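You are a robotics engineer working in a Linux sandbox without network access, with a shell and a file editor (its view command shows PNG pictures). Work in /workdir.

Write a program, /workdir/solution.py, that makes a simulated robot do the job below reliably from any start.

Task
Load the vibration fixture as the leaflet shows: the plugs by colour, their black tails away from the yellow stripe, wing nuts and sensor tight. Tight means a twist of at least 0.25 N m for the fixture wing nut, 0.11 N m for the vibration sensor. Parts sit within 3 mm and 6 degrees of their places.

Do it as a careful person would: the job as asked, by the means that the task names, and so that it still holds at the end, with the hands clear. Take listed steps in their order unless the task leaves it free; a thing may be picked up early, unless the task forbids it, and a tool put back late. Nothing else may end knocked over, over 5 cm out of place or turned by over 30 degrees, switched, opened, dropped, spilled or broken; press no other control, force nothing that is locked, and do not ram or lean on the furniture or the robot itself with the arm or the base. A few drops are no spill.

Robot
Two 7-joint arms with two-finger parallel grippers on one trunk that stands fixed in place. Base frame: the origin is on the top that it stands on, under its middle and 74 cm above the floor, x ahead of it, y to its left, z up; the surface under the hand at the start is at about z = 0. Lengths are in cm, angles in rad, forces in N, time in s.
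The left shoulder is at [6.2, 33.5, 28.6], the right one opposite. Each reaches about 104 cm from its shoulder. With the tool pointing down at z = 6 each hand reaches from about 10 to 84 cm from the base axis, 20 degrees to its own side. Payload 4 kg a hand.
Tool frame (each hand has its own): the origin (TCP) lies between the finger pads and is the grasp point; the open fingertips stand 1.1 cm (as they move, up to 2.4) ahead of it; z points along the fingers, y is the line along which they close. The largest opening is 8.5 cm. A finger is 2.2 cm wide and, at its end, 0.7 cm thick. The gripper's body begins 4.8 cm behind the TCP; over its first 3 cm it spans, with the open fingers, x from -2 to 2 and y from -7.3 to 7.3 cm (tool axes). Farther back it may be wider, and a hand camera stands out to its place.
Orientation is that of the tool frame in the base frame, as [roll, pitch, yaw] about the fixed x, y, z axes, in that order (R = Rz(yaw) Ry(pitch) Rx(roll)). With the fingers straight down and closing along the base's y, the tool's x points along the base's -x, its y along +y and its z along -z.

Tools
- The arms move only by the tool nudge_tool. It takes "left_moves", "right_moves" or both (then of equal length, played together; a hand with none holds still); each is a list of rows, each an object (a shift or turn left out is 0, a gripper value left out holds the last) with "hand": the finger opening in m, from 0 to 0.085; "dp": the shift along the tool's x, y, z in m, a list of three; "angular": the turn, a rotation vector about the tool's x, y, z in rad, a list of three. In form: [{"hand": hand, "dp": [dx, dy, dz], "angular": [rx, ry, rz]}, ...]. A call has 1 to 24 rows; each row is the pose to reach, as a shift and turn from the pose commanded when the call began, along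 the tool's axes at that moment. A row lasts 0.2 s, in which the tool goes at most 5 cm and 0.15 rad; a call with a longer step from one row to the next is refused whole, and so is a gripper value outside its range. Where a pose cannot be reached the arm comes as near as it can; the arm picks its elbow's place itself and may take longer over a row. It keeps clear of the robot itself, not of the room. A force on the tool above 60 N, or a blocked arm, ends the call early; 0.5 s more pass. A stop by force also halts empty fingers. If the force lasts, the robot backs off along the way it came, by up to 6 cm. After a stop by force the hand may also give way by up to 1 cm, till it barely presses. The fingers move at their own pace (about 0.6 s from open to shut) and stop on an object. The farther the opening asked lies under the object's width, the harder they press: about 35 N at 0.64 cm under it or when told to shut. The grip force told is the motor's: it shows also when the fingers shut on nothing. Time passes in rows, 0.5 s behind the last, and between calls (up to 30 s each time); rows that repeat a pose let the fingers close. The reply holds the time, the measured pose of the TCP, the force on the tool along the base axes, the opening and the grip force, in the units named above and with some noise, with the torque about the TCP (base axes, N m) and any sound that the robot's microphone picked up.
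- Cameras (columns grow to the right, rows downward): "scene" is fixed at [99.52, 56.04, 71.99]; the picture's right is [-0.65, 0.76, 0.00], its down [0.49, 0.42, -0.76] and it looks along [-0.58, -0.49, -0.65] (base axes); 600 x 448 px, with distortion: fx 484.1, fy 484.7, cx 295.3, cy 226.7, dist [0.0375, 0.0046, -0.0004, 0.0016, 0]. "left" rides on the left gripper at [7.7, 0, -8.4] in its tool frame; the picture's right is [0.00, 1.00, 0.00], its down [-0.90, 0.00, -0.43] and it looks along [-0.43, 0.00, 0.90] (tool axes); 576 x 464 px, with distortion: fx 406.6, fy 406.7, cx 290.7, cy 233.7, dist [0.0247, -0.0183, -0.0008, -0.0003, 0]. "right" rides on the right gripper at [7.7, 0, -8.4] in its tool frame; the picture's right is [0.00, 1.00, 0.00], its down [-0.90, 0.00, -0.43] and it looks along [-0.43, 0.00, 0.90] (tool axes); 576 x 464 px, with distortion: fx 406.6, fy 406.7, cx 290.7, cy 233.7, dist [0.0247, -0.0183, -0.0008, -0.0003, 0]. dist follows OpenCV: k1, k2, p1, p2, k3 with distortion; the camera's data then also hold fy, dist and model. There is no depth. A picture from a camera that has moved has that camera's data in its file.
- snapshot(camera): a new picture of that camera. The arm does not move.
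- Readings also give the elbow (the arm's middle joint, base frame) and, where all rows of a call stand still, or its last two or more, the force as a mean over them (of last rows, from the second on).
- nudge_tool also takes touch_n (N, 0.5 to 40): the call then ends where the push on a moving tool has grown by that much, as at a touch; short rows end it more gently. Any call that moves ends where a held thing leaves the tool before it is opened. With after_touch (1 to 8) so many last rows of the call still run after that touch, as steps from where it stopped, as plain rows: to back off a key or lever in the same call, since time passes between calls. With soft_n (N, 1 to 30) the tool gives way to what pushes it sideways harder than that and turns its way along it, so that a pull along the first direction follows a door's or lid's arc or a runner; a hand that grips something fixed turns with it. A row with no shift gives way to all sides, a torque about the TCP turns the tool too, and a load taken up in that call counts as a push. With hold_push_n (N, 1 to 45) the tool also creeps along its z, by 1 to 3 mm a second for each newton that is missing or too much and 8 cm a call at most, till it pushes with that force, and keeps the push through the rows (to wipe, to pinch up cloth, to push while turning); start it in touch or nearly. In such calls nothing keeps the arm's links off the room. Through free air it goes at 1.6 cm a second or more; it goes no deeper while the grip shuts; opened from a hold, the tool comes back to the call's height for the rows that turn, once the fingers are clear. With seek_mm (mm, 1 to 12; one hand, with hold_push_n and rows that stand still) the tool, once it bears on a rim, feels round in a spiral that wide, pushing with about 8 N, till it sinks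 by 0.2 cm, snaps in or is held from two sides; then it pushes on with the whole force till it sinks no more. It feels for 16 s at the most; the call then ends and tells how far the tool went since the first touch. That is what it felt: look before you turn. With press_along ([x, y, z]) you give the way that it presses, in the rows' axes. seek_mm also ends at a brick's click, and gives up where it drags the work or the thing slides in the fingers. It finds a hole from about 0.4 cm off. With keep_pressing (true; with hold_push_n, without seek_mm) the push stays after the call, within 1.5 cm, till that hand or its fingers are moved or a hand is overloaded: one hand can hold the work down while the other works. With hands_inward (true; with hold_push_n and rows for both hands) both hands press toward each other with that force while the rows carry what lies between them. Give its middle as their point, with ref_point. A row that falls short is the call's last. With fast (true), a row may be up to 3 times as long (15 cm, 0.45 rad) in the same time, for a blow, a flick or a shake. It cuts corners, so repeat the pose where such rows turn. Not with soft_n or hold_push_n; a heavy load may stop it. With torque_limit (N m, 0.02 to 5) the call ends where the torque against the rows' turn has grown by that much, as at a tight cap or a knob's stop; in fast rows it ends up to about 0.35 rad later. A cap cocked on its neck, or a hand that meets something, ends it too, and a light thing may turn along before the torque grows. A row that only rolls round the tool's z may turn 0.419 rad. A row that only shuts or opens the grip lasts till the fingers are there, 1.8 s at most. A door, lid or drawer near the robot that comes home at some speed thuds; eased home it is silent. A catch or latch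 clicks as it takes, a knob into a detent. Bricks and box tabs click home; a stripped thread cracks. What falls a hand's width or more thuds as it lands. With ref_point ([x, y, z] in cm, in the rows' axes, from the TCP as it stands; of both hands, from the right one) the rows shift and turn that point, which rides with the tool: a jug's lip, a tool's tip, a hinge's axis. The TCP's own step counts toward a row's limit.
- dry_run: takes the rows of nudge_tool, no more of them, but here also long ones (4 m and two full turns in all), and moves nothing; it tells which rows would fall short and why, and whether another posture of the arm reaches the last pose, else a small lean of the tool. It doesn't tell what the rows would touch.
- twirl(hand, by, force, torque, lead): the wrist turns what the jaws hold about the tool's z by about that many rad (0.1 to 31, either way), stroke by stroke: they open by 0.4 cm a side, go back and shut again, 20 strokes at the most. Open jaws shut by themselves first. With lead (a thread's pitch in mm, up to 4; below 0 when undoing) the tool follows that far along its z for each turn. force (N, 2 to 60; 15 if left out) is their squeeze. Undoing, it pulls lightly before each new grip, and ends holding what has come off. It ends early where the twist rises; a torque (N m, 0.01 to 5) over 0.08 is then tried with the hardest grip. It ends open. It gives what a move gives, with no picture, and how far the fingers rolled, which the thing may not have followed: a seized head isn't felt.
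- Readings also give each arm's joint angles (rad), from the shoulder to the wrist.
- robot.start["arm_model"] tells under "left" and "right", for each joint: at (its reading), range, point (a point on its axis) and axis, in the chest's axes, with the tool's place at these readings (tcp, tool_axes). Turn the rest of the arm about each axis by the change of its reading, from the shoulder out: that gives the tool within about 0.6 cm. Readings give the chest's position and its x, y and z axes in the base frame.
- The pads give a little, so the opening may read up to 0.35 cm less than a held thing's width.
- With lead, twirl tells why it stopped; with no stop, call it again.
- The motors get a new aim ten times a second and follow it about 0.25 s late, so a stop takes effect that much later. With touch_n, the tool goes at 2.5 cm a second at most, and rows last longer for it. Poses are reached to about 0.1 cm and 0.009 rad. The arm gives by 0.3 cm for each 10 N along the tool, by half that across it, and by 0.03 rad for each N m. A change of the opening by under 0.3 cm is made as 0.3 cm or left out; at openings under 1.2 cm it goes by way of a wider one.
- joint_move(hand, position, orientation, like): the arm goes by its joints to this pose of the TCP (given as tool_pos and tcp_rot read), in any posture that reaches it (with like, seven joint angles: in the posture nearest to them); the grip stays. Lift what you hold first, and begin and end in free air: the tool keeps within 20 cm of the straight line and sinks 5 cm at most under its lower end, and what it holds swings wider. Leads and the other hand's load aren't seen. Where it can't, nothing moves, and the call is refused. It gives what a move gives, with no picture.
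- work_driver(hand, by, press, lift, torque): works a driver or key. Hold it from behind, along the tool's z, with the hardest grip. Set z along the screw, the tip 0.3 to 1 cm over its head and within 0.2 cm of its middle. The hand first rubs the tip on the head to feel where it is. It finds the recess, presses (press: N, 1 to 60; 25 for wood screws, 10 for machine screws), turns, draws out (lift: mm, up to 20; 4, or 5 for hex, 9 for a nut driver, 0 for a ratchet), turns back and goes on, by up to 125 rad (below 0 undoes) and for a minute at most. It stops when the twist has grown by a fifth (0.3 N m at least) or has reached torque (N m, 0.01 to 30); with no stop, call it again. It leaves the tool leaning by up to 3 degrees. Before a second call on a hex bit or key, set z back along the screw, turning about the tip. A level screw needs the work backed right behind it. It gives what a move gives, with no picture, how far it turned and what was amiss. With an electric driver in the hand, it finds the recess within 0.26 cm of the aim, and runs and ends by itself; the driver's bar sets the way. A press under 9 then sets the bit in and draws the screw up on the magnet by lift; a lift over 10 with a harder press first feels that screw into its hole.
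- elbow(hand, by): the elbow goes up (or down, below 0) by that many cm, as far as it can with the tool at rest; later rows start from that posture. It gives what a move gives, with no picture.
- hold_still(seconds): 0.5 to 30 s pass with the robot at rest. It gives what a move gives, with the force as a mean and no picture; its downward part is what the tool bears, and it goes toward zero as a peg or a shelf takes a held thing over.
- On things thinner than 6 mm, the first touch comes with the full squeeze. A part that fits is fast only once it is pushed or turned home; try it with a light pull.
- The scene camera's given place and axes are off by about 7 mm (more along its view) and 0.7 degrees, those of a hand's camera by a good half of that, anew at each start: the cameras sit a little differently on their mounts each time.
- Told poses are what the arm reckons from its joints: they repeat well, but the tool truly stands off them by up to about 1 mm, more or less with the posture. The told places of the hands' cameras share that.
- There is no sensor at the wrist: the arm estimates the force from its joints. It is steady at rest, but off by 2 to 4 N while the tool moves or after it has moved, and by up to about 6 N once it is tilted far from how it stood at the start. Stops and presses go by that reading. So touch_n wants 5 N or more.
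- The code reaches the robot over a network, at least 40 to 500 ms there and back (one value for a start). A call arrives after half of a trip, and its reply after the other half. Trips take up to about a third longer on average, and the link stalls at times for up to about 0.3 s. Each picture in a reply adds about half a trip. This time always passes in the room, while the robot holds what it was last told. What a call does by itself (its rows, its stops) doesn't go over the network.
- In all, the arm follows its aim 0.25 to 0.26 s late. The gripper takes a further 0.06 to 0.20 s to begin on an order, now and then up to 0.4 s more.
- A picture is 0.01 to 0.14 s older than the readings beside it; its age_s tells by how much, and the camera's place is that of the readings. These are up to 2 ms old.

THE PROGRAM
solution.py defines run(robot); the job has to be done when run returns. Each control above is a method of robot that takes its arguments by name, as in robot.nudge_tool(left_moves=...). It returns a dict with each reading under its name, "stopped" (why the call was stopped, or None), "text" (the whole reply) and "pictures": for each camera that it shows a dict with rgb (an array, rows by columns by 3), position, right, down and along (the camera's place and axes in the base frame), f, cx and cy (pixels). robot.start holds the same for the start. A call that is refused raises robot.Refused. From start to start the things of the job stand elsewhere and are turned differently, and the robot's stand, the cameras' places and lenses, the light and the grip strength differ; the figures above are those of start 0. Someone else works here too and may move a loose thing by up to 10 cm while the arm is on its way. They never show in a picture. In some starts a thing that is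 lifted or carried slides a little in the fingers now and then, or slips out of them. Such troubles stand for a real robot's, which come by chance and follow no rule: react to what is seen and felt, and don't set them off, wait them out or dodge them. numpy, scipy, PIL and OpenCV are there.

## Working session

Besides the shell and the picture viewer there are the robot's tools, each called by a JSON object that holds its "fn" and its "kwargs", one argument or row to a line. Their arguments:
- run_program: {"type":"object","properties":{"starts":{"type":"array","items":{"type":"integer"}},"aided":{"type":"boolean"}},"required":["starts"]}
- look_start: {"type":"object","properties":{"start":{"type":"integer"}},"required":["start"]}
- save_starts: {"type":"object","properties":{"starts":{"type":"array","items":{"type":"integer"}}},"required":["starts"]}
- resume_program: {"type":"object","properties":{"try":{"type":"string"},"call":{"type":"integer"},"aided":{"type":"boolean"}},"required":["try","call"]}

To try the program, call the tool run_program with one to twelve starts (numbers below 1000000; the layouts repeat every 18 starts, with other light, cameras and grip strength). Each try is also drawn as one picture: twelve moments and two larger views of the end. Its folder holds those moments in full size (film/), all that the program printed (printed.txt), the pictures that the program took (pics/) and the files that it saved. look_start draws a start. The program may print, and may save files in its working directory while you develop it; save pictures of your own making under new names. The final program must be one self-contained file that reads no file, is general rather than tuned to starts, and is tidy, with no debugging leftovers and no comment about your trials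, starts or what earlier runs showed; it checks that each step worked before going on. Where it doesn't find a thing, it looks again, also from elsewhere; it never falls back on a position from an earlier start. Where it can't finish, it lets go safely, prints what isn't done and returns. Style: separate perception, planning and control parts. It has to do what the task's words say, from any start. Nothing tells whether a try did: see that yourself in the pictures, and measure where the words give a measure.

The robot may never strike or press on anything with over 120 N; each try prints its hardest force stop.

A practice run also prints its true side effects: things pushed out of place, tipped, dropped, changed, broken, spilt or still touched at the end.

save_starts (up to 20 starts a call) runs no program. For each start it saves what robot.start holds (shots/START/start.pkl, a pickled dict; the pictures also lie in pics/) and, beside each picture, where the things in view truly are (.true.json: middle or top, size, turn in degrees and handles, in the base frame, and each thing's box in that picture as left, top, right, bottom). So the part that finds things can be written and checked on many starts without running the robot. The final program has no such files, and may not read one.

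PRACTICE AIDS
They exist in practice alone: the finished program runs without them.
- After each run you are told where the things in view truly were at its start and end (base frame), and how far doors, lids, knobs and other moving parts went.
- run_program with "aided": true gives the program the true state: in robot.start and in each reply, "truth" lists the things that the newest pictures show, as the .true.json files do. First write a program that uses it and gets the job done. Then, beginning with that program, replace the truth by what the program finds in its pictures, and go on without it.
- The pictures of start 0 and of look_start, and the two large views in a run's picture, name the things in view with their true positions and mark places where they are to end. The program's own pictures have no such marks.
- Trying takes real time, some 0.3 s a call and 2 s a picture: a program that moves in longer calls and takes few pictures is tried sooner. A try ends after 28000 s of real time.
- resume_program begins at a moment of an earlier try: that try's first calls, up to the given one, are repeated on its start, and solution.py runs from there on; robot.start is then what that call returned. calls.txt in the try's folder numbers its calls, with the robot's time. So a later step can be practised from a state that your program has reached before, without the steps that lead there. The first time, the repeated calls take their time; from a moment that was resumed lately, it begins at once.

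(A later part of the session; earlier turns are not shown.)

{"fn": "run_program", "kwargs": {
  "starts": [2,4,8,10,13,16],
  "aided": true
}}

```text
start 2: the program ran to its end; ended at 97 s after 54 calls; force stops 0; side effects: none; picture: runs/016_start2/film.png
truly, at the start (base frame, cm): fixture base middle [52.9, 8.2, 5.7], turned -107.0 degrees; plug saddle middle [76.0, 12.7, 1.8], turned -175.0 degrees; blue field plug middle [32.2, 9.9, 1.4], turned -20.0 degrees; orange field plug middle [20.6, 2.1, 1.4], turned 157.0 degrees; grey field plug middle [23.2, 20.5, 1.4], turned 12.0 degrees; plug saddle middle [77.3, 0.9, 1.8], turned -175.0 degrees; grey field plug middle [27.5, -2.4, 1.4], turned -180.0 degrees; blue field plug middle [10.8, -10.8, 1.4], turned -23.0 degrees; orange field plug middle [40.3, -10.2, 1.4], turned 159.0 degrees; clamp bar middle [74.2, -9.1, 1.0], turned 3.0 degrees; fixture wing nut middle [58.3, -10.4, 0.9], turned 133.0 degrees; fixture wing nut middle [47.2, -12.2, 0.9], turned -25.0 degrees; vibration sensor middle [36.1, -1.2, 0.9], turned 24.0 degrees; leaflet middle [49.9, -27.1, 13.3], turned 180.0 degrees; patch chart middle [42.0, -50.1, 13.3], turned 0.0 degrees
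truly, at the end (base frame, cm): fixture base middle [52.9, 8.2, 5.7], turned -107.0 degrees; plug saddle middle [76.0, 12.7, 1.8], turned -175.0 degrees; blue field plug middle [32.2, 9.9, 1.4], turned -20.0 degrees; orange field plug middle [20.6, 2.1, 1.4], turned 157.0 degrees; grey field plug middle [23.2, 20.5, 1.4], turned 12.0 degrees; plug saddle middle [77.3, 0.9, 1.8], turned -175.0 degrees; grey field plug middle [27.5, -2.4, 1.4], turned -180.0 degrees; blue field plug middle [10.8, -10.8, 1.4], turned -23.0 degrees; orange field plug middle [40.3, -10.2, 1.4], turned 159.0 degrees; clamp bar middle [74.2, -9.1, 1.0], turned 3.0 degrees; fixture wing nut middle [57.2, -9.1, 0.8], turned 140.0 degrees; fixture wing nut middle [49.5, -12.7, 0.8], turned -26.0 degrees; vibration sensor middle [36.1, -1.2, 0.9], turned 24.0 degrees; leaflet middle [49.9, -27.1, 13.3], turned 180.0 degrees
long u, v 0.8 0.5
move right [ 49.31 -12.77  33.  ] err [ 0.   -0.06  0.01] [ 0.001  0.002 -0.   ] F [1.2, 1.5, -0.1] w 4.48 q [0.394, 0.405, -0.059, 1.272, 0.023, 1.464, 0.702] t 96.5 stop None [] 1.5
{'stopped': None, 'text': 'right hand would fall short: row 2, 3 (row 2: joint 4 at its end (1 is at the shoulder); short by 34.5 cm and 0.0 rad; another posture of the arm reaches the last pose)', 'right hand would fall short': 'row 2, 3 (row 2: joint 4 at its end (1 is at the shoulder); short by 34.5 cm and 0.0 rad; another posture of the arm reaches the last pose)', 'truth': [{'name': 'fixture base', 'centre': [52.9, 8.2, 5.7], 'size': [21.0, 11.0, 11.5], 'yaw': -107.0, 'tilt': 0, 'foot_top_z': [0.0, 11.5]}, {'name': 'plug saddle', 'centre': [76.0, 12.7, 1.8], 'size': [20.0, 4.6, 3.6], 'yaw': -175.0, 'tilt': 0, 'foot_top_z': [0.0, 3.6]}, {'name': 'blue field plug', 'centre':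 [32.2, 9.9, 1.4], 'size': [2.8, 8.7, 2.8], 'yaw': -20.0, 'tilt': 0, 'foot_top_z': [0.0, 2.8]}, {'name': 'orange field plug', 'centre': [20.6, 2.1, 1.4], 'size': [2.8, 8.7, 2.8], 'yaw': 157.0, 'tilt': 0, 'foot_top_z': [0.0, 2.8]}, {'name': 'grey field plug', 'centre': [23.2, 20.5, 1.4], 'size': [2.8, 8.7, 2.8], 'yaw': 12.0, 'tilt': 0, 'foot_top_z': [0.0, 2.8]}, {'name': 'plug saddle', 'centre': [77.3, 0.9, 1.8], 'size': [20.0, 4.6, 3.6], 'yaw': -175.0, 'tilt': 0, 'foot_top_z': [0.0, 3.6]}, {'name': 'grey field plug', 'centre': [27.5, -2.4, 1.4], 'size': [2.8, 8.7, 2.8], 'yaw': -180.0, 'tilt': 0, 'foot_top_z': [0.0, 2.8]}, {'name': 'blue field plug', 'centre': [10.8, -10.8, 1.4], 'size': [2.8, 8.7, 2.8], 'yaw': -23.0, 'tilt': 0, 'foot_top_z': [0.0, 2.8]}, {'name': 'orange field plug', 'centre': [40.3, -10.2, 1.4], 'size': [2.8, 8.7, 2.8], 'yaw': 159.0, 'tilt': 0, 'foot_top_z': [0.0, 2.8]}, {'name': 'clamp bar', 'centre': [74.2, -9.1, 1.0], 'size': [20.0, 3.2, 1.9], 'yaw': 3.0, 'tilt': 0, 'foot_top_z': [0.0, 1.9]}, {'name': 'fixture wing nut', 'centre': [57.2, -9.1, 0.8], 'size': [3.9, 1.7, 2.0], 'yaw': 140.0, 'tilt': 90, 'foot_top_z': [-0.6, 2.3]}, {'name': 'fixture wing nut', 'centre': [49.5, -12.7, 0.8], 'size': [3.9, 1.7, 2.0], 'yaw': -26.0, 'tilt': 90, 'foot_top_z': [-0.6, 2.3]}, {'name': 'vibration sensor', 'centre': [36.1, -1.2, 0.9], 'size': [1.9, 2.2, 3.2], 'yaw': 24.0, 'tilt': 92, 'foot_top_z': [-0.1, 1.9]}, {'name': 'leaflet', 'centre': [49.9, -27.1, 13.3], 'size': [42.0, 19.3, 26.5], 'yaw': 180.0, 'tilt': 0, 'foot_top_z': [0.0, 26.5]}], 'pictures': {}}
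real 95.52178716659546

start 4: the program ran to its end; ended at 101 s after 54 calls; force stops 0; side effects: none; picture: runs/016_start4/film.png
truly, at the start (base frame, cm): fixture base middle [48.0, 5.0, 5.7], turned -180.0 degrees; plug saddle middle [56.2, 22.4, 1.8], turned 118.0 degrees; blue field plug middle [31.7, 3.2, 1.4], turned 30.0 degrees; orange field plug middle [24.0, 12.0, 1.4], turned 164.0 degrees; grey field plug middle [15.1, 9.1, 1.4], turned -9.0 degrees; plug saddle middle [83.9, 3.3, 1.8], turned 23.0 degrees; grey field plug middle [24.3, -8.2, 1.4], turned -180.0 degrees; blue field plug middle [14.8, -4.3, 1.4], turned 33.0 degrees; orange field plug middle [31.9, -7.4, 1.4], turned 122.0 degrees; clamp bar middle [67.2, 1.7, 1.0], turned -89.0 degrees; fixture wing nut middle [43.7, -11.5, 0.9], turned 143.0 degrees; fixture wing nut middle [46.7, -5.9, 0.9], turned -144.0 degrees; vibration sensor middle [40.7, -6.0, 0.9], turned -157.0 degrees; leaflet middle [48.0, -26.9, 13.3], turned -180.0 degrees; patch chart middle [42.0, -50.1, 13.3], turned 0.0 degrees
truly, at the end (base frame, cm): fixture base middle [48.0, 5.0, 5.7], turned -180.0 degrees; plug saddle middle [56.2, 22.4, 1.8], turned 118.0 degrees; blue field plug middle [31.7, 3.2, 1.4], turned 30.0 degrees; orange field plug middle [24.0, 12.0, 1.4], turned 164.0 degrees; grey field plug middle [15.1, 9.1, 1.4], turned -9.0 degrees; plug saddle middle [83.9, 3.3, 1.8], turned 23.0 degrees; grey field plug middle [24.3, -8.2, 1.4], turned -180.0 degrees; blue field plug middle [14.8, -4.3, 1.4], turned 33.0 degrees; orange field plug middle [31.9, -7.4, 1.4], turned 122.0 degrees; clamp bar middle [67.2, 1.7, 1.0], turned -89.0 degrees; fixture wing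 nut middle [42.9, -10.3, 0.8], turned 160.0 degrees; fixture wing nut middle [45.4, -6.8, 0.8], turned -133.0 degrees; vibration sensor middle [40.7, -6.0, 0.9], turned -157.0 degrees; leaflet middle [48.0, -26.9, 13.3], turned -180.0 degrees
long u, v 1.0 0.7
move right [45.69 -6.65 33.  ] err [-0.11 -0.12  0.03] [ 0.006 -0.002  0.001] F [0.8, -0.9, 1.4] w 4.46 q [0.578, 0.393, -0.005, 1.288, 0.0, 1.457, -1.367] t 100.4 stop None [] 1.5
{'stopped': None, 'text': 'right hand would fall short: row 2, 3, 4 (row 2: joint 4 at its end (1 is at the shoulder); short by 18.1 cm and 0.0 rad; another posture of the arm reaches the last pose)', 'right hand would fall short': 'row 2, 3, 4 (row 2: joint 4 at its end (1 is at the shoulder); short by 18.1 cm and 0.0 rad; another posture of the arm reaches the last pose)', 'truth': [{'name': 'fixture base', 'centre': [48.0, 5.0, 5.7], 'size': [21.0, 11.0, 11.5], 'yaw': -180.0, 'tilt': 0, 'foot_top_z': [0.0, 11.5]}, {'name': 'plug saddle', 'centre': [56.2, 22.4, 1.8], 'size': [20.0, 4.6, 3.6], 'yaw': 118.0, 'tilt': 0, 'foot_top_z': [0.0, 3.6]}, {'name': 'blue field plug', 'centre': [31.7, 3.2, 1.4], 'size': [2.8, 8.7, 2.8], 'yaw': 30.0, 'tilt': 0, 'foot_top_z': [0.0, 2.8]}, {'name': 'orange field plug', 'centre': [24.0, 12.0, 1.4], 'size': [2.8, 8.7, 2.8], 'yaw': 164.0, 'tilt': 0, 'foot_top_z': [0.0, 2.8]}, {'name': 'grey field plug', 'centre': [15.1, 9.1, 1.4], 'size': [2.8, 8.7, 2.8], 'yaw': -9.0, 'tilt': 0, 'foot_top_z': [0.0, 2.8]}, {'name': 'plug saddle', 'centre': [83.9, 3.3, 1.8], 'size': [20.0, 4.6, 3.6], 'yaw': 23.0, 'tilt': 0, 'foot_top_z': [0.0, 3.6]}, {'name': 'grey field plug', 'centre': [24.3, -8.2, 1.4], 'size': [2.8, 8.7, 2.8], 'yaw': -180.0, 'tilt': 0, 'foot_top_z': [0.0, 2.8]}, {'name': 'blue field plug', 'centre': [14.8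, -4.3, 1.4], 'size': [2.8, 8.7, 2.8], 'yaw': 33.0, 'tilt': 0, 'foot_top_z': [0.0, 2.8]}, {'name': 'orange field plug', 'centre': [31.9, -7.4, 1.4], 'size': [2.8, 8.7, 2.8], 'yaw': 122.0, 'tilt': 0, 'foot_top_z': [0.0, 2.8]}, {'name': 'clamp bar', 'centre': [67.2, 1.7, 1.0], 'size': [20.0, 3.2, 1.9], 'yaw': -89.0, 'tilt': 0, 'foot_top_z': [0.0, 1.9]}, {'name': 'fixture wing nut', 'centre': [42.9, -10.3, 0.8], 'size': [3.9, 1.7, 2.0], 'yaw': 160.0, 'tilt': 90, 'foot_top_z': [-0.6, 2.3]}, {'name': 'fixture wing nut', 'centre': [45.4, -6.8, 0.8], 'size': [3.9, 1.7, 2.0], 'yaw': -133.0, 'tilt': 90, 'foot_top_z': [-0.6, 2.3]}, {'name': 'vibration sensor', 'centre': [40.7, -6.0, 0.9], 'size': [1.9, 2.2, 3.2], 'yaw': -157.0, 'tilt': 92, 'foot_top_z': [-0.1, 1.9]}, {'name': 'leaflet', 'centre': [48.0, -26.9, 13.3], 'size': [42.0, 19.3, 26.5], 'yaw': -180.0, 'tilt': 0, 'foot_top_z': [0.0, 26.5]}], 'pictures': {}}
real 99.4786729812622

start 8: the program ran to its end; ended at 94 s after 54 calls; force stops 0; side effects: none; picture: runs/016_start8/film.png
truly, at the start (base frame, cm): fixture base middle [48.0, 16.2, 5.7], turned -101.0 degrees; plug saddle middle [74.5, 23.9, 1.8], turned 163.0 degrees; blue field plug middle [30.3, 17.0, 1.4], turned -117.0 degrees; orange field plug middle [28.0, 9.7, 1.4], turned -94.0 degrees; grey field plug middle [13.5, 2.1, 1.4], turned -13.0 degrees; plug saddle middle [70.9, 4.6, 1.8], turned 172.0 degrees; grey field plug middle [25.6, 1.3, 1.4], turned 178.0 degrees; blue field plug middle [21.0, -10.4, 1.4], turned 155.0 degrees; orange field plug middle [36.2, -1.5, 1.4], turned -177.0 degrees; clamp bar middle [72.9, -7.9, 1.0], turned 14.0 degrees; fixture wing nut middle [51.0, -9.0, 0.9], turned -121.0 degrees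; fixture wing nut middle [51.7, -1.9, 0.9], turned -139.0 degrees; vibration sensor middle [41.6, -11.3, 0.9], turned -51.0 degrees; leaflet middle [48.0, -26.9, 13.3], turned -180.0 degrees
truly, at the end (base frame, cm): fixture base middle [48.0, 16.2, 5.7], turned -101.0 degrees; plug saddle middle [74.5, 23.9, 1.8], turned 163.0 degrees; blue field plug middle [30.3, 17.0, 1.4], turned -117.0 degrees; orange field plug middle [28.0, 9.7, 1.4], turned -94.0 degrees; grey field plug middle [13.5, 2.1, 1.4], turned -13.0 degrees; plug saddle middle [70.9, 4.6, 1.8], turned 172.0 degrees; grey field plug middle [25.6, 1.3, 1.4], turned 178.0 degrees; blue field plug middle [21.0, -10.4, 1.4], turned 155.0 degrees; orange field plug middle [36.2, -1.5, 1.4], turned -177.0 degrees; clamp bar middle [72.9, -7.9, 1.0], turned 14.0 degrees; fixture wing nut middle [49.7, -9.9, 0.8], turned -103.0 degrees; fixture wing nut middle [50.0, -3.3, 0.8], turned -121.0 degrees; vibration sensor middle [41.6, -11.3, 0.9], turned -51.0 degrees; leaflet middle [48.0, -26.9, 13.3], turned -180.0 degrees
 v 1.0 0.8
move right [50.33 -3.08 33.  ] err [-0.19 -0.09 -0.21] [0.001 0.003 0.002] F [-1.6, -2.2, 0.0] w 4.49 q [0.579, 0.545, -0.026, 1.052, 0.016, 1.543, -1.267] t 93.8 stop None [] 1.5
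{'stopped': None, 'text': 'right hand would fall short: row 2, 3, 4 (row 2: joint 4 at its end (1 is at the shoulder); short by 29.1 cm and 0.0 rad; another posture of the arm reaches the last pose)', 'right hand would fall short': 'row 2, 3, 4 (row 2: joint 4 at its end (1 is at the shoulder); short by 29.1 cm and 0.0 rad; another posture of the arm reaches the last pose)', 'truth': [{'name': 'fixture base', 'centre': [48.0, 16.2, 5.7], 'size': [21.0, 11.0, 11.5], 'yaw': -101.0, 'tilt': 0, 'foot_top_z': [0.0, 11.5]}, {'name': 'plug saddle', 'centre': [74.5, 23.9, 1.8], 'size': [20.0, 4.6, 3.6], 'yaw': 163.0, 'tilt': 0, 'foot_top_z': [0.0, 3.6]}, {'name': 'blue field plug', 'centre': [30.3, 17.0, 1.4], 'size': [2.8, 8.7, 2.8], 'yaw': -117.0, 'tilt': 0, 'foot_top_z': [0.0, 2.8]}, {'name': 'orange field plug', 'centre': [28.0, 9.7, 1.4], 'size': [2.8, 8.7, 2.8], 'yaw': -94.0, 'tilt': 0, 'foot_top_z': [0.0, 2.8]}, {'name': 'grey field plug', 'centre': [13.5, 2.1, 1.4], 'size': [2.8, 8.7, 2.8], 'yaw': -13.0, 'tilt': 0, 'foot_top_z': [0.0, 2.8]}, {'name': 'plug saddle', 'centre': [70.9, 4.6, 1.8], 'size': [20.0, 4.6, 3.6], 'yaw': 172.0, 'tilt': 0, 'foot_top_z': [0.0, 3.6]}, {'name': 'grey field plug', 'centre': [25.6, 1.3, 1.4], 'size': [2.8, 8.7, 2.8], 'yaw': 178.0, 'tilt': 0, 'foot_top_z': [0.0, 2.8]}, {'name': 'blue field plug', 'centre': [21.0, -10.4, 1.4], 'size': [2.8, 8.7, 2.8], 'yaw': 155.0, 'tilt': 0, 'foot_top_z': [0.0, 2.8]}, {'name': 'orange field plug', 'centre': [36.2, -1.5, 1.4], 'size': [2.8, 8.7, 2.8], 'yaw': -177.0, 'tilt': 0, 'foot_top_z': [0.0, 2.8]}, {'name': 'clamp bar', 'centre': [72.9, -7.9, 1.0], 'size': [20.0, 3.2, 1.9], 'yaw': 14.0, 'tilt': 0, 'foot_top_z': [0.0, 1.9]}, {'name': 'fixture wing nut', 'centre': [49.7, -9.9, 0.8], 'size': [3.9, 1.7, 2.0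], 'yaw': -103.0, 'tilt': 129, 'foot_top_z': [-0.5, 2.1]}, {'name': 'fixture wing nut', 'centre': [50.0, -3.3, 0.8], 'size': [3.9, 1.7, 2.0], 'yaw': -121.0, 'tilt': 90, 'foot_top_z': [-0.6, 2.3]}, {'name': 'vibration sensor', 'centre': [41.6, -11.3, 0.9], 'size': [1.9, 2.2, 3.2], 'yaw': -51.0, 'tilt': 92, 'foot_top_z': [-0.1, 1.9]}, {'name': 'leaflet', 'centre': [48.0, -26.9, 13.3], 'size': [42.0, 19.3, 26.5], 'yaw': -180.0, 'tilt': 0, 'foot_top_z': [0.0, 26.5]}], 'pictures': {}}
real 93.56491708755493

start 10: the program ran to its end; ended at 85 s after 54 calls; force stops 0; side effects: none; picture: runs/016_start10/film.png
truly, at the start (base frame, cm): fixture base middle [50.0, 13.6, 5.7], turned -104.0 degrees; plug saddle middle [75.0, 20.8, 1.8], turned -10.0 degrees; blue field plug middle [37.7, 7.5, 1.4], turned 6.0 degrees; orange field plug middle [24.5, 11.9, 1.4], turned -139.0 degrees; grey field plug middle [13.6, 6.2, 1.4], turned 63.0 degrees; plug saddle middle [74.7, -10.6, 1.8], turned 164.0 degrees; grey field plug middle [26.9, -7.7, 1.4], turned 175.0 degrees; blue field plug middle [11.9, -3.6, 1.4], turned -158.0 degrees; orange field plug middle [35.8, -4.4, 1.4], turned 130.0 degrees; clamp bar middle [74.2, 2.0, 1.0], turned 18.0 degrees; fixture wing nut middle [57.4, -6.8, 0.9], turned 132.0 degrees; fixture wing nut middle [49.8, -7.3, 0.9], turned 47.0 degrees; vibration sensor middle [43.8, -5.2, 0.9], turned -76.0 degrees; leaflet middle [46.8, -27.1, 13.3], turned 180.0 degrees; patch chart middle [42.0, -50.1, 13.3], turned 0.0 degrees
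truly, at the end (base frame, cm): fixture base middle [50.0, 13.6, 5.7], turned -104.0 degrees; plug saddle middle [75.0, 20.8, 1.8], turned -10.0 degrees; blue field plug middle [37.7, 7.5, 1.4], turned 6.0 degrees; orange field plug middle [24.5, 11.9, 1.4], turned -139.0 degrees; grey field plug middle [13.6, 6.2, 1.4], turned 63.0 degrees; plug saddle middle [74.7, -10.6, 1.8], turned 164.0 degrees; grey field plug middle [26.9, -7.7, 1.4], turned 175.0 degrees; blue field plug middle [11.9, -3.6, 1.4], turned -158.0 degrees; orange field plug middle [35.8, -4.4, 1.4], turned 130.0 degrees; clamp bar middle [74.2, 2.0, 1.0], turned 18.0 degrees; fixture wing nut middle [55.2, -7.7, 1.0], turned 64.0 degrees; fixture wing nut middle [49.7, -7.5, 0.8], turned 43.0 degrees; vibration sensor middle [43.8, -5.2, 0.9], turned -76.0 degrees; leaflet middle [46.8, -27.1, 13.3], turned 180.0 degrees
moved along u, v 1.1 -0.1
move right [49.92 -7.05 33.  ] err [-0.05  0.01  0.04] [0.004 0.002 0.002] F [-2.6, -0.4, -1.2] w 4.48 q [0.571, 0.48, 0.07, 1.15, -0.031, 1.51, -1.311] t 84.3 stop None [] 1.4
{'stopped': None, 'text': 'right hand would fall short: row 2, 3, 4 (row 2: joint 4 at its end (1 is at the shoulder); short by 23.7 cm and 0.0 rad; another posture of the arm reaches the last pose)', 'right hand would fall short': 'row 2, 3, 4 (row 2: joint 4 at its end (1 is at the shoulder); short by 23.7 cm and 0.0 rad; another posture of the arm reaches the last pose)', 'truth': [{'name': 'fixture base', 'centre': [50.0, 13.6, 5.7], 'size': [21.0, 11.0, 11.5], 'yaw': -104.0, 'tilt': 0, 'foot_top_z': [0.0, 11.5]}, {'name': 'plug saddle', 'centre': [75.0, 20.8, 1.8], 'size': [20.0, 4.6, 3.6], 'yaw': -10.0, 'tilt': 0, 'foot_top_z': [0.0, 3.6]}, {'name': 'blue field plug', 'centre':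 [37.7, 7.5, 1.4], 'size': [2.8, 8.7, 2.8], 'yaw': 6.0, 'tilt': 0, 'foot_top_z': [0.0, 2.8]}, {'name': 'orange field plug', 'centre': [24.5, 11.9, 1.4], 'size': [2.8, 8.7, 2.8], 'yaw': -139.0, 'tilt': 0, 'foot_top_z': [0.0, 2.8]}, {'name': 'grey field plug', 'centre': [13.6, 6.2, 1.4], 'size': [2.8, 8.7, 2.8], 'yaw': 63.0, 'tilt': 0, 'foot_top_z': [0.0, 2.8]}, {'name': 'plug saddle', 'centre': [74.7, -10.6, 1.8], 'size': [20.0, 4.6, 3.6], 'yaw': 164.0, 'tilt': 0, 'foot_top_z': [0.0, 3.6]}, {'name': 'grey field plug', 'centre': [26.9, -7.7, 1.4], 'size': [2.8, 8.7, 2.8], 'yaw': 175.0, 'tilt': 0, 'foot_top_z': [0.0, 2.8]}, {'name': 'blue field plug', 'centre': [11.9, -3.6, 1.4], 'size': [2.8, 8.7, 2.8], 'yaw': -158.0, 'tilt': 0, 'foot_top_z': [0.0, 2.8]}, {'name': 'orange field plug', 'centre': [35.8, -4.4, 1.4], 'size': [2.8, 8.7, 2.8], 'yaw': 130.0, 'tilt': 0, 'foot_top_z': [0.0, 2.8]}, {'name': 'clamp bar', 'centre': [74.2, 2.0, 1.0], 'size': [20.0, 3.2, 1.9], 'yaw': 18.0, 'tilt': 0, 'foot_top_z': [0.0, 1.9]}, {'name': 'fixture wing nut', 'centre': [55.2, -7.7, 1.0], 'size': [3.9, 1.7, 2.0], 'yaw': 64.0, 'tilt': 0, 'foot_top_z': [0.0, 2.1]}, {'name': 'fixture wing nut', 'centre': [49.7, -7.5, 0.8], 'size': [3.9, 1.7, 2.0], 'yaw': 43.0, 'tilt': 90, 'foot_top_z': [-0.6, 2.3]}, {'name': 'vibration sensor', 'centre': [43.8, -5.2, 0.9], 'size': [1.9, 2.2, 3.2], 'yaw': -76.0, 'tilt': 92, 'foot_top_z': [-0.1, 1.9]}, {'name': 'leaflet', 'centre': [46.8, -27.1, 13.3], 'size': [42.0, 19.3, 26.5], 'yaw': 180.0, 'tilt': 0, 'foot_top_z': [0.0, 26.5]}], 'pictures': {}}
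real 83.8747308254242

start 13: the program ran to its end; ended at 91 s after 54 calls; force stops 0; side effects: none; picture: runs/016_start13/film.png
truly, at the start (base frame, cm): fixture base middle [49.7, 18.5, 5.7], turned 14.0 degrees; plug saddle middle [78.8, 19.5, 1.8], turned 88.0 degrees; blue field plug middle [31.1, 19.1, 1.4], turned -5.0 degrees; orange field plug middle [24.6, 7.3, 1.4], turned 177.0 degrees; grey field plug middle [10.8, 7.1, 1.4], turned -102.0 degrees; plug saddle middle [85.1, 2.9, 1.8], turned -173.0 degrees; grey field plug middle [36.0, -2.0, 1.4], turned 6.0 degrees; blue field plug middle [10.7, -3.1, 1.4], turned -97.0 degrees; orange field plug middle [29.2, -5.9, 1.4], turned -157.0 degrees; clamp bar middle [68.8, -9.2, 1.0], turned -19.0 degrees; fixture wing nut middle [43.0, 4.6, 0.9], turned -170.0 degrees; fixture wing nut middle [43.4, -2.3, 0.9], turned 94.0 degrees; vibration sensor middle [48.7, -10.5, 0.9], turned 171.0 degrees; leaflet middle [52.3, -27.4, 13.3], turned -179.0 degrees; patch chart middle [42.0, -50.1, 13.3], turned 0.0 degrees
truly, at the end (base frame, cm): fixture base middle [49.7, 18.5, 5.7], turned 14.0 degrees; plug saddle middle [78.8, 19.5, 1.8], turned 88.0 degrees; blue field plug middle [31.1, 19.1, 1.4], turned -5.0 degrees; orange field plug middle [24.6, 7.3, 1.4], turned 177.0 degrees; grey field plug middle [10.8, 7.1, 1.4], turned -102.0 degrees; plug saddle middle [85.1, 2.9, 1.8], turned -173.0 degrees; grey field plug middle [36.0, -2.0, 1.4], turned 6.0 degrees; blue field plug middle [10.7, -3.1, 1.4], turned -97.0 degrees; orange field plug middle [29.2, -5.9, 1.4], turned -157.0 degrees; clamp bar middle [68.8, -9.2, 1.0], turned -19.0 degrees; fixture wing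 nut middle [42.9, 5.0, 0.8], turned -159.0 degrees; fixture wing nut middle [43.6, -1.1, 0.8], turned 111.0 degrees; vibration sensor middle [48.7, -10.5, 0.9], turned 171.0 degrees; leaflet middle [52.3, -27.4, 13.3], turned -179.0 degrees
ong u, v 1.1 0.5
move right [43.4  -1.24 33.  ] err [-0.06  0.03  0.06] [ 0.001  0.002 -0.003] F [1.5, 1.0, -0.2] w 4.53 q [0.672, 0.435, -0.052, 1.225, 0.023, 1.48, -0.456] t 91.2 stop None [] 1.2
{'stopped': None, 'text': 'right hand would fall short: row 2, 3, 4 (row 2: joint 4 at its end (1 is at the shoulder); short by 38.5 cm and 0.0 rad; another posture of the arm reaches the last pose)', 'right hand would fall short': 'row 2, 3, 4 (row 2: joint 4 at its end (1 is at the shoulder); short by 38.5 cm and 0.0 rad; another posture of the arm reaches the last pose)', 'truth': [{'name': 'fixture base', 'centre': [49.7, 18.5, 5.7], 'size': [21.0, 11.0, 11.5], 'yaw': 14.0, 'tilt': 0, 'foot_top_z': [0.0, 11.5]}, {'name': 'plug saddle', 'centre': [78.8, 19.5, 1.8], 'size': [20.0, 4.6, 3.6], 'yaw': 88.0, 'tilt': 0, 'foot_top_z': [0.0, 3.6]}, {'name': 'blue field plug', 'centre': [31.1, 19.1, 1.4], 'size': [2.8, 8.7, 2.8], 'yaw': -5.0, 'tilt': 0, 'foot_top_z': [0.0, 2.8]}, {'name': 'orange field plug', 'centre': [24.6, 7.3, 1.4], 'size': [2.8, 8.7, 2.8], 'yaw': 177.0, 'tilt': 0, 'foot_top_z': [0.0, 2.8]}, {'name': 'grey field plug', 'centre': [10.8, 7.1, 1.4], 'size': [2.8, 8.7, 2.8], 'yaw': -102.0, 'tilt': 0, 'foot_top_z': [0.0, 2.8]}, {'name': 'plug saddle', 'centre': [85.1, 2.9, 1.8], 'size': [20.0, 4.6, 3.6], 'yaw': -173.0, 'tilt': 0, 'foot_top_z': [0.0, 3.6]}, {'name': 'grey field plug', 'centre': [36.0, -2.0, 1.4], 'size': [2.8, 8.7, 2.8], 'yaw': 6.0, 'tilt': 0, 'foot_top_z': [0.0, 2.8]}, {'name': 'blue field plug', 'centre': [10.7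, -3.1, 1.4], 'size': [2.8, 8.7, 2.8], 'yaw': -97.0, 'tilt': 0, 'foot_top_z': [0.0, 2.8]}, {'name': 'orange field plug', 'centre': [29.2, -5.9, 1.4], 'size': [2.8, 8.7, 2.8], 'yaw': -157.0, 'tilt': 0, 'foot_top_z': [0.0, 2.8]}, {'name': 'clamp bar', 'centre': [68.8, -9.2, 1.0], 'size': [20.0, 3.2, 1.9], 'yaw': -19.0, 'tilt': 0, 'foot_top_z': [0.0, 1.9]}, {'name': 'fixture wing nut', 'centre': [42.9, 5.0, 0.8], 'size': [3.9, 1.7, 2.0], 'yaw': -159.0, 'tilt': 90, 'foot_top_z': [-0.6, 2.3]}, {'name': 'fixture wing nut', 'centre': [43.6, -1.1, 0.8], 'size': [3.9, 1.7, 2.0], 'yaw': 111.0, 'tilt': 90, 'foot_top_z': [-0.6, 2.3]}, {'name': 'vibration sensor', 'centre': [48.7, -10.5, 0.9], 'size': [1.9, 2.2, 3.2], 'yaw': 171.0, 'tilt': 92, 'foot_top_z': [-0.1, 1.9]}, {'name': 'leaflet', 'centre': [52.3, -27.4, 13.3], 'size': [42.0, 19.3, 26.5], 'yaw': -179.0, 'tilt': 0, 'foot_top_z': [0.0, 26.5]}], 'pictures': {}}
real 90.90698456764221

start 16: the program ran to its end; ended at 66 s after 42 calls; force stops 0; side effects: none; picture: runs/016_start16/film.png
truly, at the start (base frame, cm): fixture base middle [38.3, 15.7, 5.7], turned -100.0 degrees; plug saddle middle [56.1, 19.0, 1.8], turned -67.0 degrees; blue field plug middle [34.6, 0.1, 1.4], turned -89.0 degrees; orange field plug middle [21.2, 8.6, 1.4], turned 171.0 degrees; grey field plug middle [20.7, 17.9, 1.4], turned -113.0 degrees; plug saddle middle [60.8, 0.4, 1.8], turned 157.0 degrees; grey field plug middle [13.5, 6.7, 1.4], turned -161.0 degrees; blue field plug middle [14.0, -6.1, 1.4], turned -138.0 degrees; orange field plug middle [27.6, -9.2, 1.4], turned -142.0 degrees; clamp bar middle [65.3, -10.7, 1.0], turned -172.0 degrees; fixture wing nut middle [51.0, -10.3, 0.9], turned -55.0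 degrees; fixture wing nut middle [45.3, -8.3, 0.9], turned -1.0 degrees; vibration sensor middle [42.4, -2.1, 0.9], turned 94.0 degrees; leaflet middle [42.0, -26.4, 13.3], turned 180.0 degrees
truly, at the end (base frame, cm): fixture base middle [38.3, 15.7, 5.7], turned -100.0 degrees; plug saddle middle [56.1, 19.0, 1.8], turned -67.0 degrees; blue field plug middle [34.6, 0.1, 1.4], turned -89.0 degrees; orange field plug middle [21.2, 8.6, 1.4], turned 171.0 degrees; grey field plug middle [20.7, 17.9, 1.4], turned -113.0 degrees; plug saddle middle [60.8, 0.4, 1.8], turned 157.0 degrees; grey field plug middle [13.5, 6.7, 1.4], turned -161.0 degrees; blue field plug middle [14.0, -6.1, 1.4], turned -138.0 degrees; orange field plug middle [27.6, -9.2, 1.4], turned -142.0 degrees; clamp bar middle [65.3, -10.7, 1.0], turned -172.0 degrees; fixture wing nut middle [50.9, -10.5, 0.8], turned -52.0 degrees; fixture wing nut middle [50.2, -3.5, 0.8], turned -5.0 degrees; vibration sensor middle [42.4, -2.1, 0.9], turned 94.0 degrees; leaflet middle [42.0, -26.4, 13.3], turned 180.0 degrees
g u, v 1.1 0.3
move right [50.31 -3.35 33.  ] err [ 0.06 -0.02 -0.07] [ 0.002 -0.003 -0.003] F [-1.6, -0.6, -0.9] w 4.47 q [0.593, 0.552, 0.012, 1.037, -0.005, 1.557, 0.867] t 65.9 stop None [] 2.1
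{'stopped': None, 'text': 'right hand would fall short: row 2, 3 (row 2: joint 4 at its end (1 is at the shoulder); short by 38.6 cm and 0.0 rad; another posture of the arm reaches the last pose)', 'right hand would fall short': 'row 2, 3 (row 2: joint 4 at its end (1 is at the shoulder); short by 38.6 cm and 0.0 rad; another posture of the arm reaches the last pose)', 'truth': [{'name': 'fixture base', 'centre': [38.3, 15.7, 5.7], 'size': [21.0, 11.0, 11.5], 'yaw': -100.0, 'tilt': 0, 'foot_top_z': [0.0, 11.5]}, {'name': 'plug saddle', 'centre': [56.1, 19.0, 1.8], 'size': [20.0, 4.6, 3.6], 'yaw': -67.0, 'tilt': 0, 'foot_top_z': [0.0, 3.6]}, {'name': 'blue field plug', 'centre': [34.6, 0.1, 1.4], 'size': [2.8, 8.7, 2.8], 'yaw': -89.0, 'tilt': 0, 'foot_top_z': [0.0, 2.8]}, {'name': 'orange field plug', 'centre': [21.2, 8.6, 1.4], 'size': [2.8, 8.7, 2.8], 'yaw': 171.0, 'tilt': 0, 'foot_top_z': [0.0, 2.8]}, {'name': 'grey field plug', 'centre': [20.7, 17.9, 1.4], 'size': [2.8, 8.7, 2.8], 'yaw': -113.0, 'tilt': 0, 'foot_top_z': [0.0, 2.8]}, {'name': 'plug saddle', 'centre': [60.8, 0.4, 1.8], 'size': [20.0, 4.6, 3.6], 'yaw': 157.0, 'tilt': 0, 'foot_top_z': [0.0, 3.6]}, {'name': 'grey field plug', 'centre': [13.5, 6.7, 1.4], 'size': [2.8, 8.7, 2.8], 'yaw': -161.0, 'tilt': 0, 'foot_top_z': [0.0, 2.8]}, {'name': 'blue field plug', 'centre': [14.0, -6.1, 1.4], 'size': [2.8, 8.7, 2.8], 'yaw': -138.0, 'tilt': 0, 'foot_top_z': [0.0, 2.8]}, {'name': 'orange field plug', 'centre': [27.6, -9.2, 1.4], 'size': [2.8, 8.7, 2.8], 'yaw': -142.0, 'tilt': 0, 'foot_top_z': [0.0, 2.8]}, {'name': 'clamp bar', 'centre': [65.3, -10.7, 1.0], 'size': [20.0, 3.2, 1.9], 'yaw': -172.0, 'tilt': 0, 'foot_top_z': [0.0, 1.9]}, {'name': 'fixture wing nut', 'centre': [50.9, -10.5, 0.8], 'size': [3.9, 1.7, 2.0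], 'yaw': -52.0, 'tilt': 90, 'foot_top_z': [-0.6, 2.3]}, {'name': 'fixture wing nut', 'centre': [50.2, -3.5, 0.8], 'size': [3.9, 1.7, 2.0], 'yaw': -5.0, 'tilt': 129, 'foot_top_z': [-0.5, 2.1]}, {'name': 'vibration sensor', 'centre': [42.4, -2.1, 0.9], 'size': [1.9, 2.2, 3.2], 'yaw': 94.0, 'tilt': 92, 'foot_top_z': [-0.1, 1.9]}, {'name': 'leaflet', 'centre': [42.0, -26.4, 13.3], 'size': [42.0, 19.3, 26.5], 'yaw': 180.0, 'tilt': 0, 'foot_top_z': [0.0, 26.5]}], 'pictures': {}}
real 65.35807585716248
```

```bash
cd /workdir; for d in runs/01[6-9]* runs/02*; do echo $d; grep "NUT\|squeeze\|real\|REFUSED" $d/printed.txt | sed "s/{'name': 'fixture wing nut', //; s/'size': [^]]*\], //" | cut -c1-160; done; tail -2 runs/016*/printed.txt | cut -c1-1800
```

```text
runs/016_start10
NUT before 'centre': [57.4, -6.8, 0.9], 'yaw': 132.0, 'tilt': 90, 'foot_top_z': [0.0, 1.7]}
squeeze 3.61 0.5 [0.7, -0.1, 0.2] stopped in row 12 (right hand): the held thing left the tool; the commanded pose is now the measured one
squeeze 4.48 0.1 [0.1, -0.1, 0.3] None
NUT after 'centre': [57.3, -6.8, 0.8], 'yaw': 130.0, 'tilt': 90, 'foot_top_z': [-0.6, 2.2]} moved along u, v 0.9 0.1
NUT before 'centre': [57.3, -6.8, 0.8], 'yaw': 130.0, 'tilt': 90, 'foot_top_z': [-0.6, 2.2]}
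squeeze 3.38 0.0 [-0.8, 0.0, -0.3] stopped in row 12 (right hand): the held thing left the tool; the commanded pose is now the measured one
squeeze 4.48 0.1 [0.4, 0.1, 1.0] None
NUT after 'centre': [57.2, -6.7, 0.8], 'yaw': 131.0, 'tilt': 90, 'foot_top_z': [-0.6, 2.3]} moved along u, v 1.0 0.1
NUT before 'centre': [57.2, -6.7, 0.8], 'yaw': 131.0, 'tilt': 90, 'foot_top_z': [-0.6, 2.3]}
squeeze 2.17 0.1 [0.5, 1.9, -1.0] None
squeeze 4.52 0.1 [0.9, 1.4, -0.3] None
NUT after 'centre': [55.2, -7.7, 1.0], 'yaw': 64.0, 'tilt': 0, 'foot_top_z': [0.0, 2.1]} moved along u, v -1.2 0.6
NUT before 'centre': [49.8, -7.3, 0.9], 'yaw': 47.0, 'tilt': 90, 'foot_top_z': [0.0, 1.7]}
squeeze 3.61 0.0 [-0.1, 0.0, -1.1] stopped in row 12 (right hand): the held thing left the tool; the commanded pose is now the measured one
squeeze 4.52 0.1 [-1.3, 0.0, -1.4] None
NUT after 'centre': [49.8, -7.4, 0.8], 'yaw': 47.0, 'tilt': 90, 'foot_top_z': [-0.6, 2.3]} moved along u, v 1.1 -0.1
NUT before 'centre': [49.8, -7.4, 0.8], 'yaw': 47.0, 'tilt': 90, 'foot_top_z': [-0.6, 2.3]}
squeeze 3.72 1.3 [-0.5, 0.2, -1.1] stopped in row 12 (right hand): the held thing left the tool; the commanded pose is now the measured one
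squeeze 4.56 0.1 [-0.7, 0.4, 0.3] None
NUT after 'centre': [49.7, -7.4, 0.8], 'yaw': 44.0, 'tilt': 90, 'foot_top_z': [-0.6, 2.3]} moved along u, v 0.9 -0.1
NUT before 'centre': [49.7, -7.4, 0.8], 'yaw': 44.0, 'tilt': 90, 'foot_top_z': [-0.6, 2.3]}
squeeze 3.65 0.0 [0.0, 1.0, 0.7] stopped in row 12 (right hand): the held thing left the tool; the commanded pose is now the measured one
squeeze 4.48 0.0 [0.1, 0.8, 1.1] None
NUT after 'centre': [49.7, -7.5, 0.8], 'yaw': 43.0, 'tilt': 90, 'foot_top_z': [-0.6, 2.3]} moved along u, v 1.1 -0.1
real 83.8747308254242
runs/016_start13
NUT before 'centre': [43.0, 4.6, 0.9], 'yaw': -170.0, 'tilt': 90, 'foot_top_z': [0.0, 1.7]}
squeeze 3.75 4.7 [1.8, -1.6, -0.2] stopped in row 12 (right hand): the held thing left the tool; the commanded pose is now the measured one
squeeze 4.53 0.2 [1.8, -0.3, -1.0] None
NUT after 'centre': [42.5, 4.6, 0.8], 'yaw': -168.0, 'tilt': 90, 'foot_top_z': [-0.6, 2.2]} moved along u, v 1.1 0.5
NUT before 'centre': [42.5, 4.6, 0.8], 'yaw': -168.0, 'tilt': 90, 'foot_top_z': [-0.6, 2.2]}
squeeze 1.96 5.5 [-3.6, -2.1, 9.5] None
squeeze 4.53 0.0 [-0.5, -0.3, 0.0] None
NUT after 'centre': [42.3, 4.8, 0.8], 'yaw': -165.0, 'tilt': 90, 'foot_top_z': [-0.6, 2.2]} moved along u, v 1.2 0.2
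NUT before 'centre': [42.3, 4.8, 0.8], 'yaw': -165.0, 'tilt': 90, 'foot_top_z': [-0.6, 2.2]}
squeeze 1.91 0.6 [-0.5, -1.0, 0.8] stopped in row 23 (right hand): the held thing left the tool; the commanded pose is now the measured one
squeeze 4.53 0.1 [0.6, -0.4, -0.3] None
NUT after 'centre': [42.9, 5.0, 0.8], 'yaw': -159.0, 'tilt': 90, 'foot_top_z': [-0.6, 2.3]} moved along u, v 1.0 -0.6
NUT before 'centre': [43.4, -2.3, 0.9], 'yaw': 94.0, 'tilt': 90, 'foot_top_z': [0.0, 1.7]}
squeeze 2.05 1.8 [0.9, 1.4, 3.2] None
squeeze 4.55 0.0 [0.5, 0.4, 0.2] None
NUT after 'centre': [43.6, -2.1, 0.8], 'yaw': 98.0, 'tilt': 90, 'foot_top_z': [-0.6, 2.3]} moved along u, v 1.2 0.2
NUT before 'centre': [43.6, -2.1, 0.8], 'yaw': 98.0, 'tilt': 90, 'foot_top_z': [-0.6, 2.3]}
squeeze 3.8 42.3 [0.4, 0.6, -1.4] None
squeeze 4.53 0.1 [0.7, 0.2, 0.2] None
NUT after 'centre': [43.6, -1.6, 0.8], 'yaw': 105.0, 'tilt': 90, 'foot_top_z': [-0.6, 2.3]} moved along u, v 1.1 0.5
NUT before 'centre': [43.6, -1.6, 0.8], 'yaw': 105.0, 'tilt': 90, 'foot_top_z': [-0.6, 2.3]}
squeeze 3.8 43.5 [0.5, -0.7, -1.9] None
squeeze 4.53 0.0 [0.7, 0.3, -1.5] None
NUT after 'centre': [43.6, -1.1, 0.8], 'yaw': 111.0, 'tilt': 90, 'foot_top_z': [-0.6, 2.3]} moved along u, v 1.1 0.5
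real 90.90698456764221
runs/016_start16
NUT before 'centre': [51.0, -10.3, 0.9], 'yaw': -55.0, 'tilt': 90, 'foot_top_z': [0.0, 1.7]}
squeeze 3.59 0.7 [0.4, -0.4, -1.3] stopped in row 11 (right hand): the held thing left the tool; the commanded pose is now the measured one
squeeze 4.56 0.1 [0.6, -0.2, -0.5] None
NUT after 'centre': [50.9, -10.4, 0.8], 'yaw': -55.0, 'tilt': 90, 'foot_top_z': [-0.6, 2.3]} moved along u, v 1.1 0.0
NUT before 'centre': [50.9, -10.4, 0.8], 'yaw': -55.0, 'tilt': 90, 'foot_top_z': [-0.6, 2.3]}
squeeze 3.63 1.2 [1.3, -0.8, 1.0] stopped in row 10 (right hand): the held thing left the tool; the commanded pose is now the measured one
squeeze 4.56 0.1 [2.1, 0.4, -0.1] None
NUT after 'centre': [50.9, -10.6, 0.8], 'yaw': -49.0, 'tilt': 90, 'foot_top_z': [-0.6, 2.3]} moved along u, v 1.1 0.2
NUT before 'centre': [50.9, -10.6, 0.8], 'yaw': -49.0, 'tilt': 90, 'foot_top_z': [-0.6, 2.3]}
squeeze 3.63 0.2 [-1.1, -1.3, -1.6] stopped in row 11 (right hand): the held thing left the tool; the commanded pose is now the measured one
squeeze 4.56 0.0 [-0.5, -1.7, -0.7] None
NUT after 'centre': [50.9, -10.5, 0.8], 'yaw': -52.0, 'tilt': 90, 'foot_top_z': [-0.6, 2.3]} moved along u, v 0.9 -0.1
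NUT before 'centre': [48.6, -4.9, 0.8], 'yaw': -3.0, 'tilt': 129, 'foot_top_z': [-0.5, 2.1]}
NUT before 'centre': [49.9, -3.4, 0.8], 'yaw': -7.0, 'tilt': 129, 'foot_top_z': [-0.5, 2.1]}
NUT before 'centre': [49.9, -3.4, 0.8], 'yaw': -7.0, 'tilt': 129, 'foot_top_z': [-0.5, 2.1]}
squeeze 3.93 30.7 [0.2, -0.5, -2.2] None
squeeze 4.47 0.1 [-0.1, -0.5, -0.8] None
NUT after 'centre': [50.2, -3.5, 0.8], 'yaw': -5.0, 'tilt': 129, 'foot_top_z': [-0.5, 2.1]} moved along u, v 1.1 0.3
real 65.35807585716248
runs/016_start2
NUT before 'centre': [58.3, -10.4, 0.9], 'yaw': 133.0, 'tilt': 90, 'foot_top_z': [0.0, 1.7]}
squeeze 2.56 16.5 [0.5, -0.7, 9.4] None
squeeze 4.56 0.0 [-0.6, -0.3, -0.3] None
NUT after 'centre': [57.8, -9.9, 0.8], 'yaw': 133.0, 'tilt': 90, 'foot_top_z': [-0.6, 2.3]} moved along u, v 1.0 0.7
NUT before 'centre': [57.8, -9.9, 0.8], 'yaw': 133.0, 'tilt': 90, 'foot_top_z': [-0.6, 2.3]}
squeeze 2.6 0.8 [0.3, -0.7, 2.5] stopped in row 17 (right hand): the held thing left the tool; the commanded pose is now the measured one
squeeze 4.48 0.1 [0.5, 0.1, 1.1] None
NUT after 'centre': [57.3, -9.4, 0.8], 'yaw': 135.0, 'tilt': 90, 'foot_top_z': [-0.6, 2.3]} moved along u, v 1.0 0.7
NUT before 'centre': [57.3, -9.4, 0.8], 'yaw': 135.0, 'tilt': 90, 'foot_top_z': [-0.6, 2.3]}
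squeeze 3.8 31.1 [-1.2, 1.3, 0.7] None
squeeze 4.56 0.1 [-0.5, 0.5, 0.7] None
NUT after 'centre': [57.2, -9.1, 0.8], 'yaw': 140.0, 'tilt': 90, 'foot_top_z': [-0.6, 2.3]} moved along u, v 1.1 0.3
NUT before 'centre': [47.2, -12.2, 0.9], 'yaw': -25.0, 'tilt': 90, 'foot_top_z': [0.0, 1.7]}
squeeze 2.64 17.5 [-3.9, 3.3, 8.3] None
squeeze 4.52 0.0 [0.5, 1.2, 0.4] None
NUT after 'centre': [48.0, -12.5, 0.8], 'yaw': -25.0, 'tilt': 90, 'foot_top_z': [-0.6, 2.3]} moved along u, v 0.9 0.9
NUT before 'centre': [48.0, -12.5, 0.8], 'yaw': -25.0, 'tilt': 90, 'foot_top_z': [-0.6, 2.3]}
squeeze 2.6 18.4 [-0.1, 1.5, 11.3] None
squeeze 4.48 0.3 [1.0, 0.0, 0.1] None
NUT after 'centre': [48.9, -12.7, 0.8], 'yaw': -24.0, 'tilt': 90, 'foot_top_z': [-0.6, 2.3]} moved along u, v 0.8 0.9
NUT before 'centre': [48.9, -12.7, 0.8], 'yaw': -24.0, 'tilt': 90, 'foot_top_z': [-0.6, 2.3]}
squeeze 3.25 0.0 [0.7, 1.8, 1.6] stopped in row 14 (right hand): the held thing left the tool; the commanded pose is now the measured one
squeeze 4.48 0.0 [0.7, 2.6, 0.8] None
NUT after 'centre': [49.5, -12.7, 0.8], 'yaw': -26.0, 'tilt': 90, 'foot_top_z': [-0.6, 2.3]} moved along u, v 0.8 0.5
real 95.52178716659546
runs/016_start4
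NUT before 'centre': [43.7, -11.5, 0.9], 'yaw': 143.0, 'tilt': 90, 'foot_top_z': [0.0, 1.7]}
squeeze 2.59 20.2 [0.9, -2.2, 12.2] None
squeeze 4.46 0.1 [0.8, 0.0, 1.6] None
NUT after 'centre': [43.3, -10.9, 0.8], 'yaw': 151.0, 'tilt': 90, 'foot_top_z': [-0.6, 2.3]} moved along u, v 1.2 0.7
NUT before 'centre': [43.3, -10.9, 0.8], 'yaw': 151.0, 'tilt': 90, 'foot_top_z': [-0.6, 2.3]}
squeeze 2.59 20.3 [0.4, -1.9, 12.7] None
squeeze 4.57 0.1 [0.3, 0.0, 1.8] None
NUT after 'centre': [42.9, -10.5, 0.8], 'yaw': 161.0, 'tilt': 90, 'foot_top_z': [-0.6, 2.2]} moved along u, v 1.2 0.5
NUT before 'centre': [42.9, -10.5, 0.8], 'yaw': 161.0, 'tilt': 90, 'foot_top_z': [-0.6, 2.2]}
squeeze 3.24 0.7 [1.4, -0.3, 1.9] stopped in row 14 (right hand): the held thing left the tool; the commanded pose is now the measured one
squeeze 4.57 0.0 [0.8, -0.6, 1.6] None
NUT after 'centre': [42.9, -10.3, 0.8], 'yaw': 160.0, 'tilt': 90, 'foot_top_z': [-0.6, 2.3]} moved along u, v 1.2 0.1
NUT before 'centre': [46.7, -5.9, 0.9], 'yaw': -144.0, 'tilt': 90, 'foot_top_z': [0.0, 1.7]}
squeeze 3.2 0.1 [0.4, 0.9, 1.9] stopped in row 15 (right hand): the held thing left the tool; the commanded pose is now the measured one
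squeeze 4.46 0.0 [-0.1, 0.2, 1.1] None
NUT after 'centre': [46.2, -6.2, 0.8], 'yaw': -141.0, 'tilt': 90, 'foot_top_z': [-0.6, 2.3]} moved along u, v 1.1 0.6
NUT before 'centre': [46.2, -6.2, 0.8], 'yaw': -141.0, 'tilt': 90, 'foot_top_z': [-0.6, 2.3]}
squeeze 3.82 34.7 [0.1, -0.2, 1.8] None
squeeze 4.57 0.1 [0.3, -0.2, 1.5] None
NUT after 'centre': [45.9, -6.3, 0.8], 'yaw': -135.0, 'tilt': 90, 'foot_top_z': [-0.6, 2.3]} moved along u, v 1.1 0.3
NUT before 'centre': [45.9, -6.3, 0.8], 'yaw': -135.0, 'tilt': 90, 'foot_top_z': [-0.6, 2.3]}
squeeze 2.59 17.2 [0.5, 0.0, 12.0] None
squeeze 4.46 0.1 [1.2, -0.3, 2.0] None
NUT after 'centre': [45.4, -6.8, 0.8], 'yaw': -133.0, 'tilt': 90, 'foot_top_z': [-0.6, 2.3]} moved along u, v 1.0 0.7
real 99.4786729812622
runs/016_start8
NUT before 'centre': [51.0, -9.0, 0.9], 'yaw': -121.0, 'tilt': 90, 'foot_top_z': [0.0, 1.7]}
squeeze 3.76 22.6 [-0.7, -1.5, -1.7] None
squeeze 4.52 0.1 [-0.8, -1.0, -1.2] None
NUT after 'centre': [50.8, -9.4, 0.8], 'yaw': -119.0, 'tilt': 90, 'foot_top_z': [-0.6, 2.3]} moved along u, v 1.0 0.4
NUT before 'centre': [50.8, -9.4, 0.8], 'yaw': -119.0, 'tilt': 90, 'foot_top_z': [-0.6, 2.3]}
squeeze 3.8 22.7 [0.4, -0.1, -0.5] None
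squeeze 4.49 0.0 [0.5, -0.5, -0.6] None
NUT after 'centre': [50.4, -9.7, 0.8], 'yaw': -114.0, 'tilt': 90, 'foot_top_z': [-0.6, 2.3]} moved along u, v 1.2 0.5
NUT before 'centre': [50.4, -9.7, 0.8], 'yaw': -114.0, 'tilt': 90, 'foot_top_z': [-0.6, 2.3]}
squeeze 2.76 3.3 [-0.3, -0.7, 1.5] stopped in row 14 (right hand): the held thing left the tool; the commanded pose is now the measured one
squeeze 4.56 0.0 [0.4, -1.5, 0.6] None
NUT after 'centre': [49.7, -9.9, 0.8], 'yaw': -103.0, 'tilt': 129, 'foot_top_z': [-0.5, 2.1]} moved along u, v 1.6 0.5
NUT before 'centre': [51.7, -1.9, 0.9], 'yaw': -139.0, 'tilt': 90, 'foot_top_z': [0.0, 1.7]}
squeeze 2.64 18.1 [0.5, 0.4, 9.2] None
squeeze 4.52 0.1 [-0.1, -0.8, -0.1] None
NUT after 'centre': [51.1, -2.3, 0.8], 'yaw': -135.0, 'tilt': 90, 'foot_top_z': [-0.6, 2.3]} moved along u, v 1.1 0.7
NUT before 'centre': [51.1, -2.3, 0.8], 'yaw': -135.0, 'tilt': 90, 'foot_top_z': [-0.6, 2.3]}
squeeze 2.64 17.5 [0.9, -0.4, 7.4] None
squeeze 4.49 0.0 [-0.6, 0.4, 1.5] None
NUT after 'centre': [50.5, -2.7, 0.8], 'yaw': -128.0, 'tilt': 90, 'foot_top_z': [-0.6, 2.3]} moved along u, v 1.1 0.7
NUT before 'centre': [50.5, -2.7, 0.8], 'yaw': -128.0, 'tilt': 90, 'foot_top_z': [-0.6, 2.3]}
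squeeze 2.56 7.8 [-1.0, -2.1, 5.2] stopped in row 16 (right hand): the held thing left the tool; the commanded pose is now the measured one
squeeze 4.56 1.3 [-2.0, 0.0, 5.3] None
NUT after 'centre': [50.0, -3.3, 0.8], 'yaw': -121.0, 'tilt': 90, 'foot_top_z': [-0.6, 2.3]} moved along u, v 1.0 0.8
real 93.56491708755493
runs/02*grep: runs/02*/printed.txt: No such file or directory
tail: option used in invalid context -- 2
```

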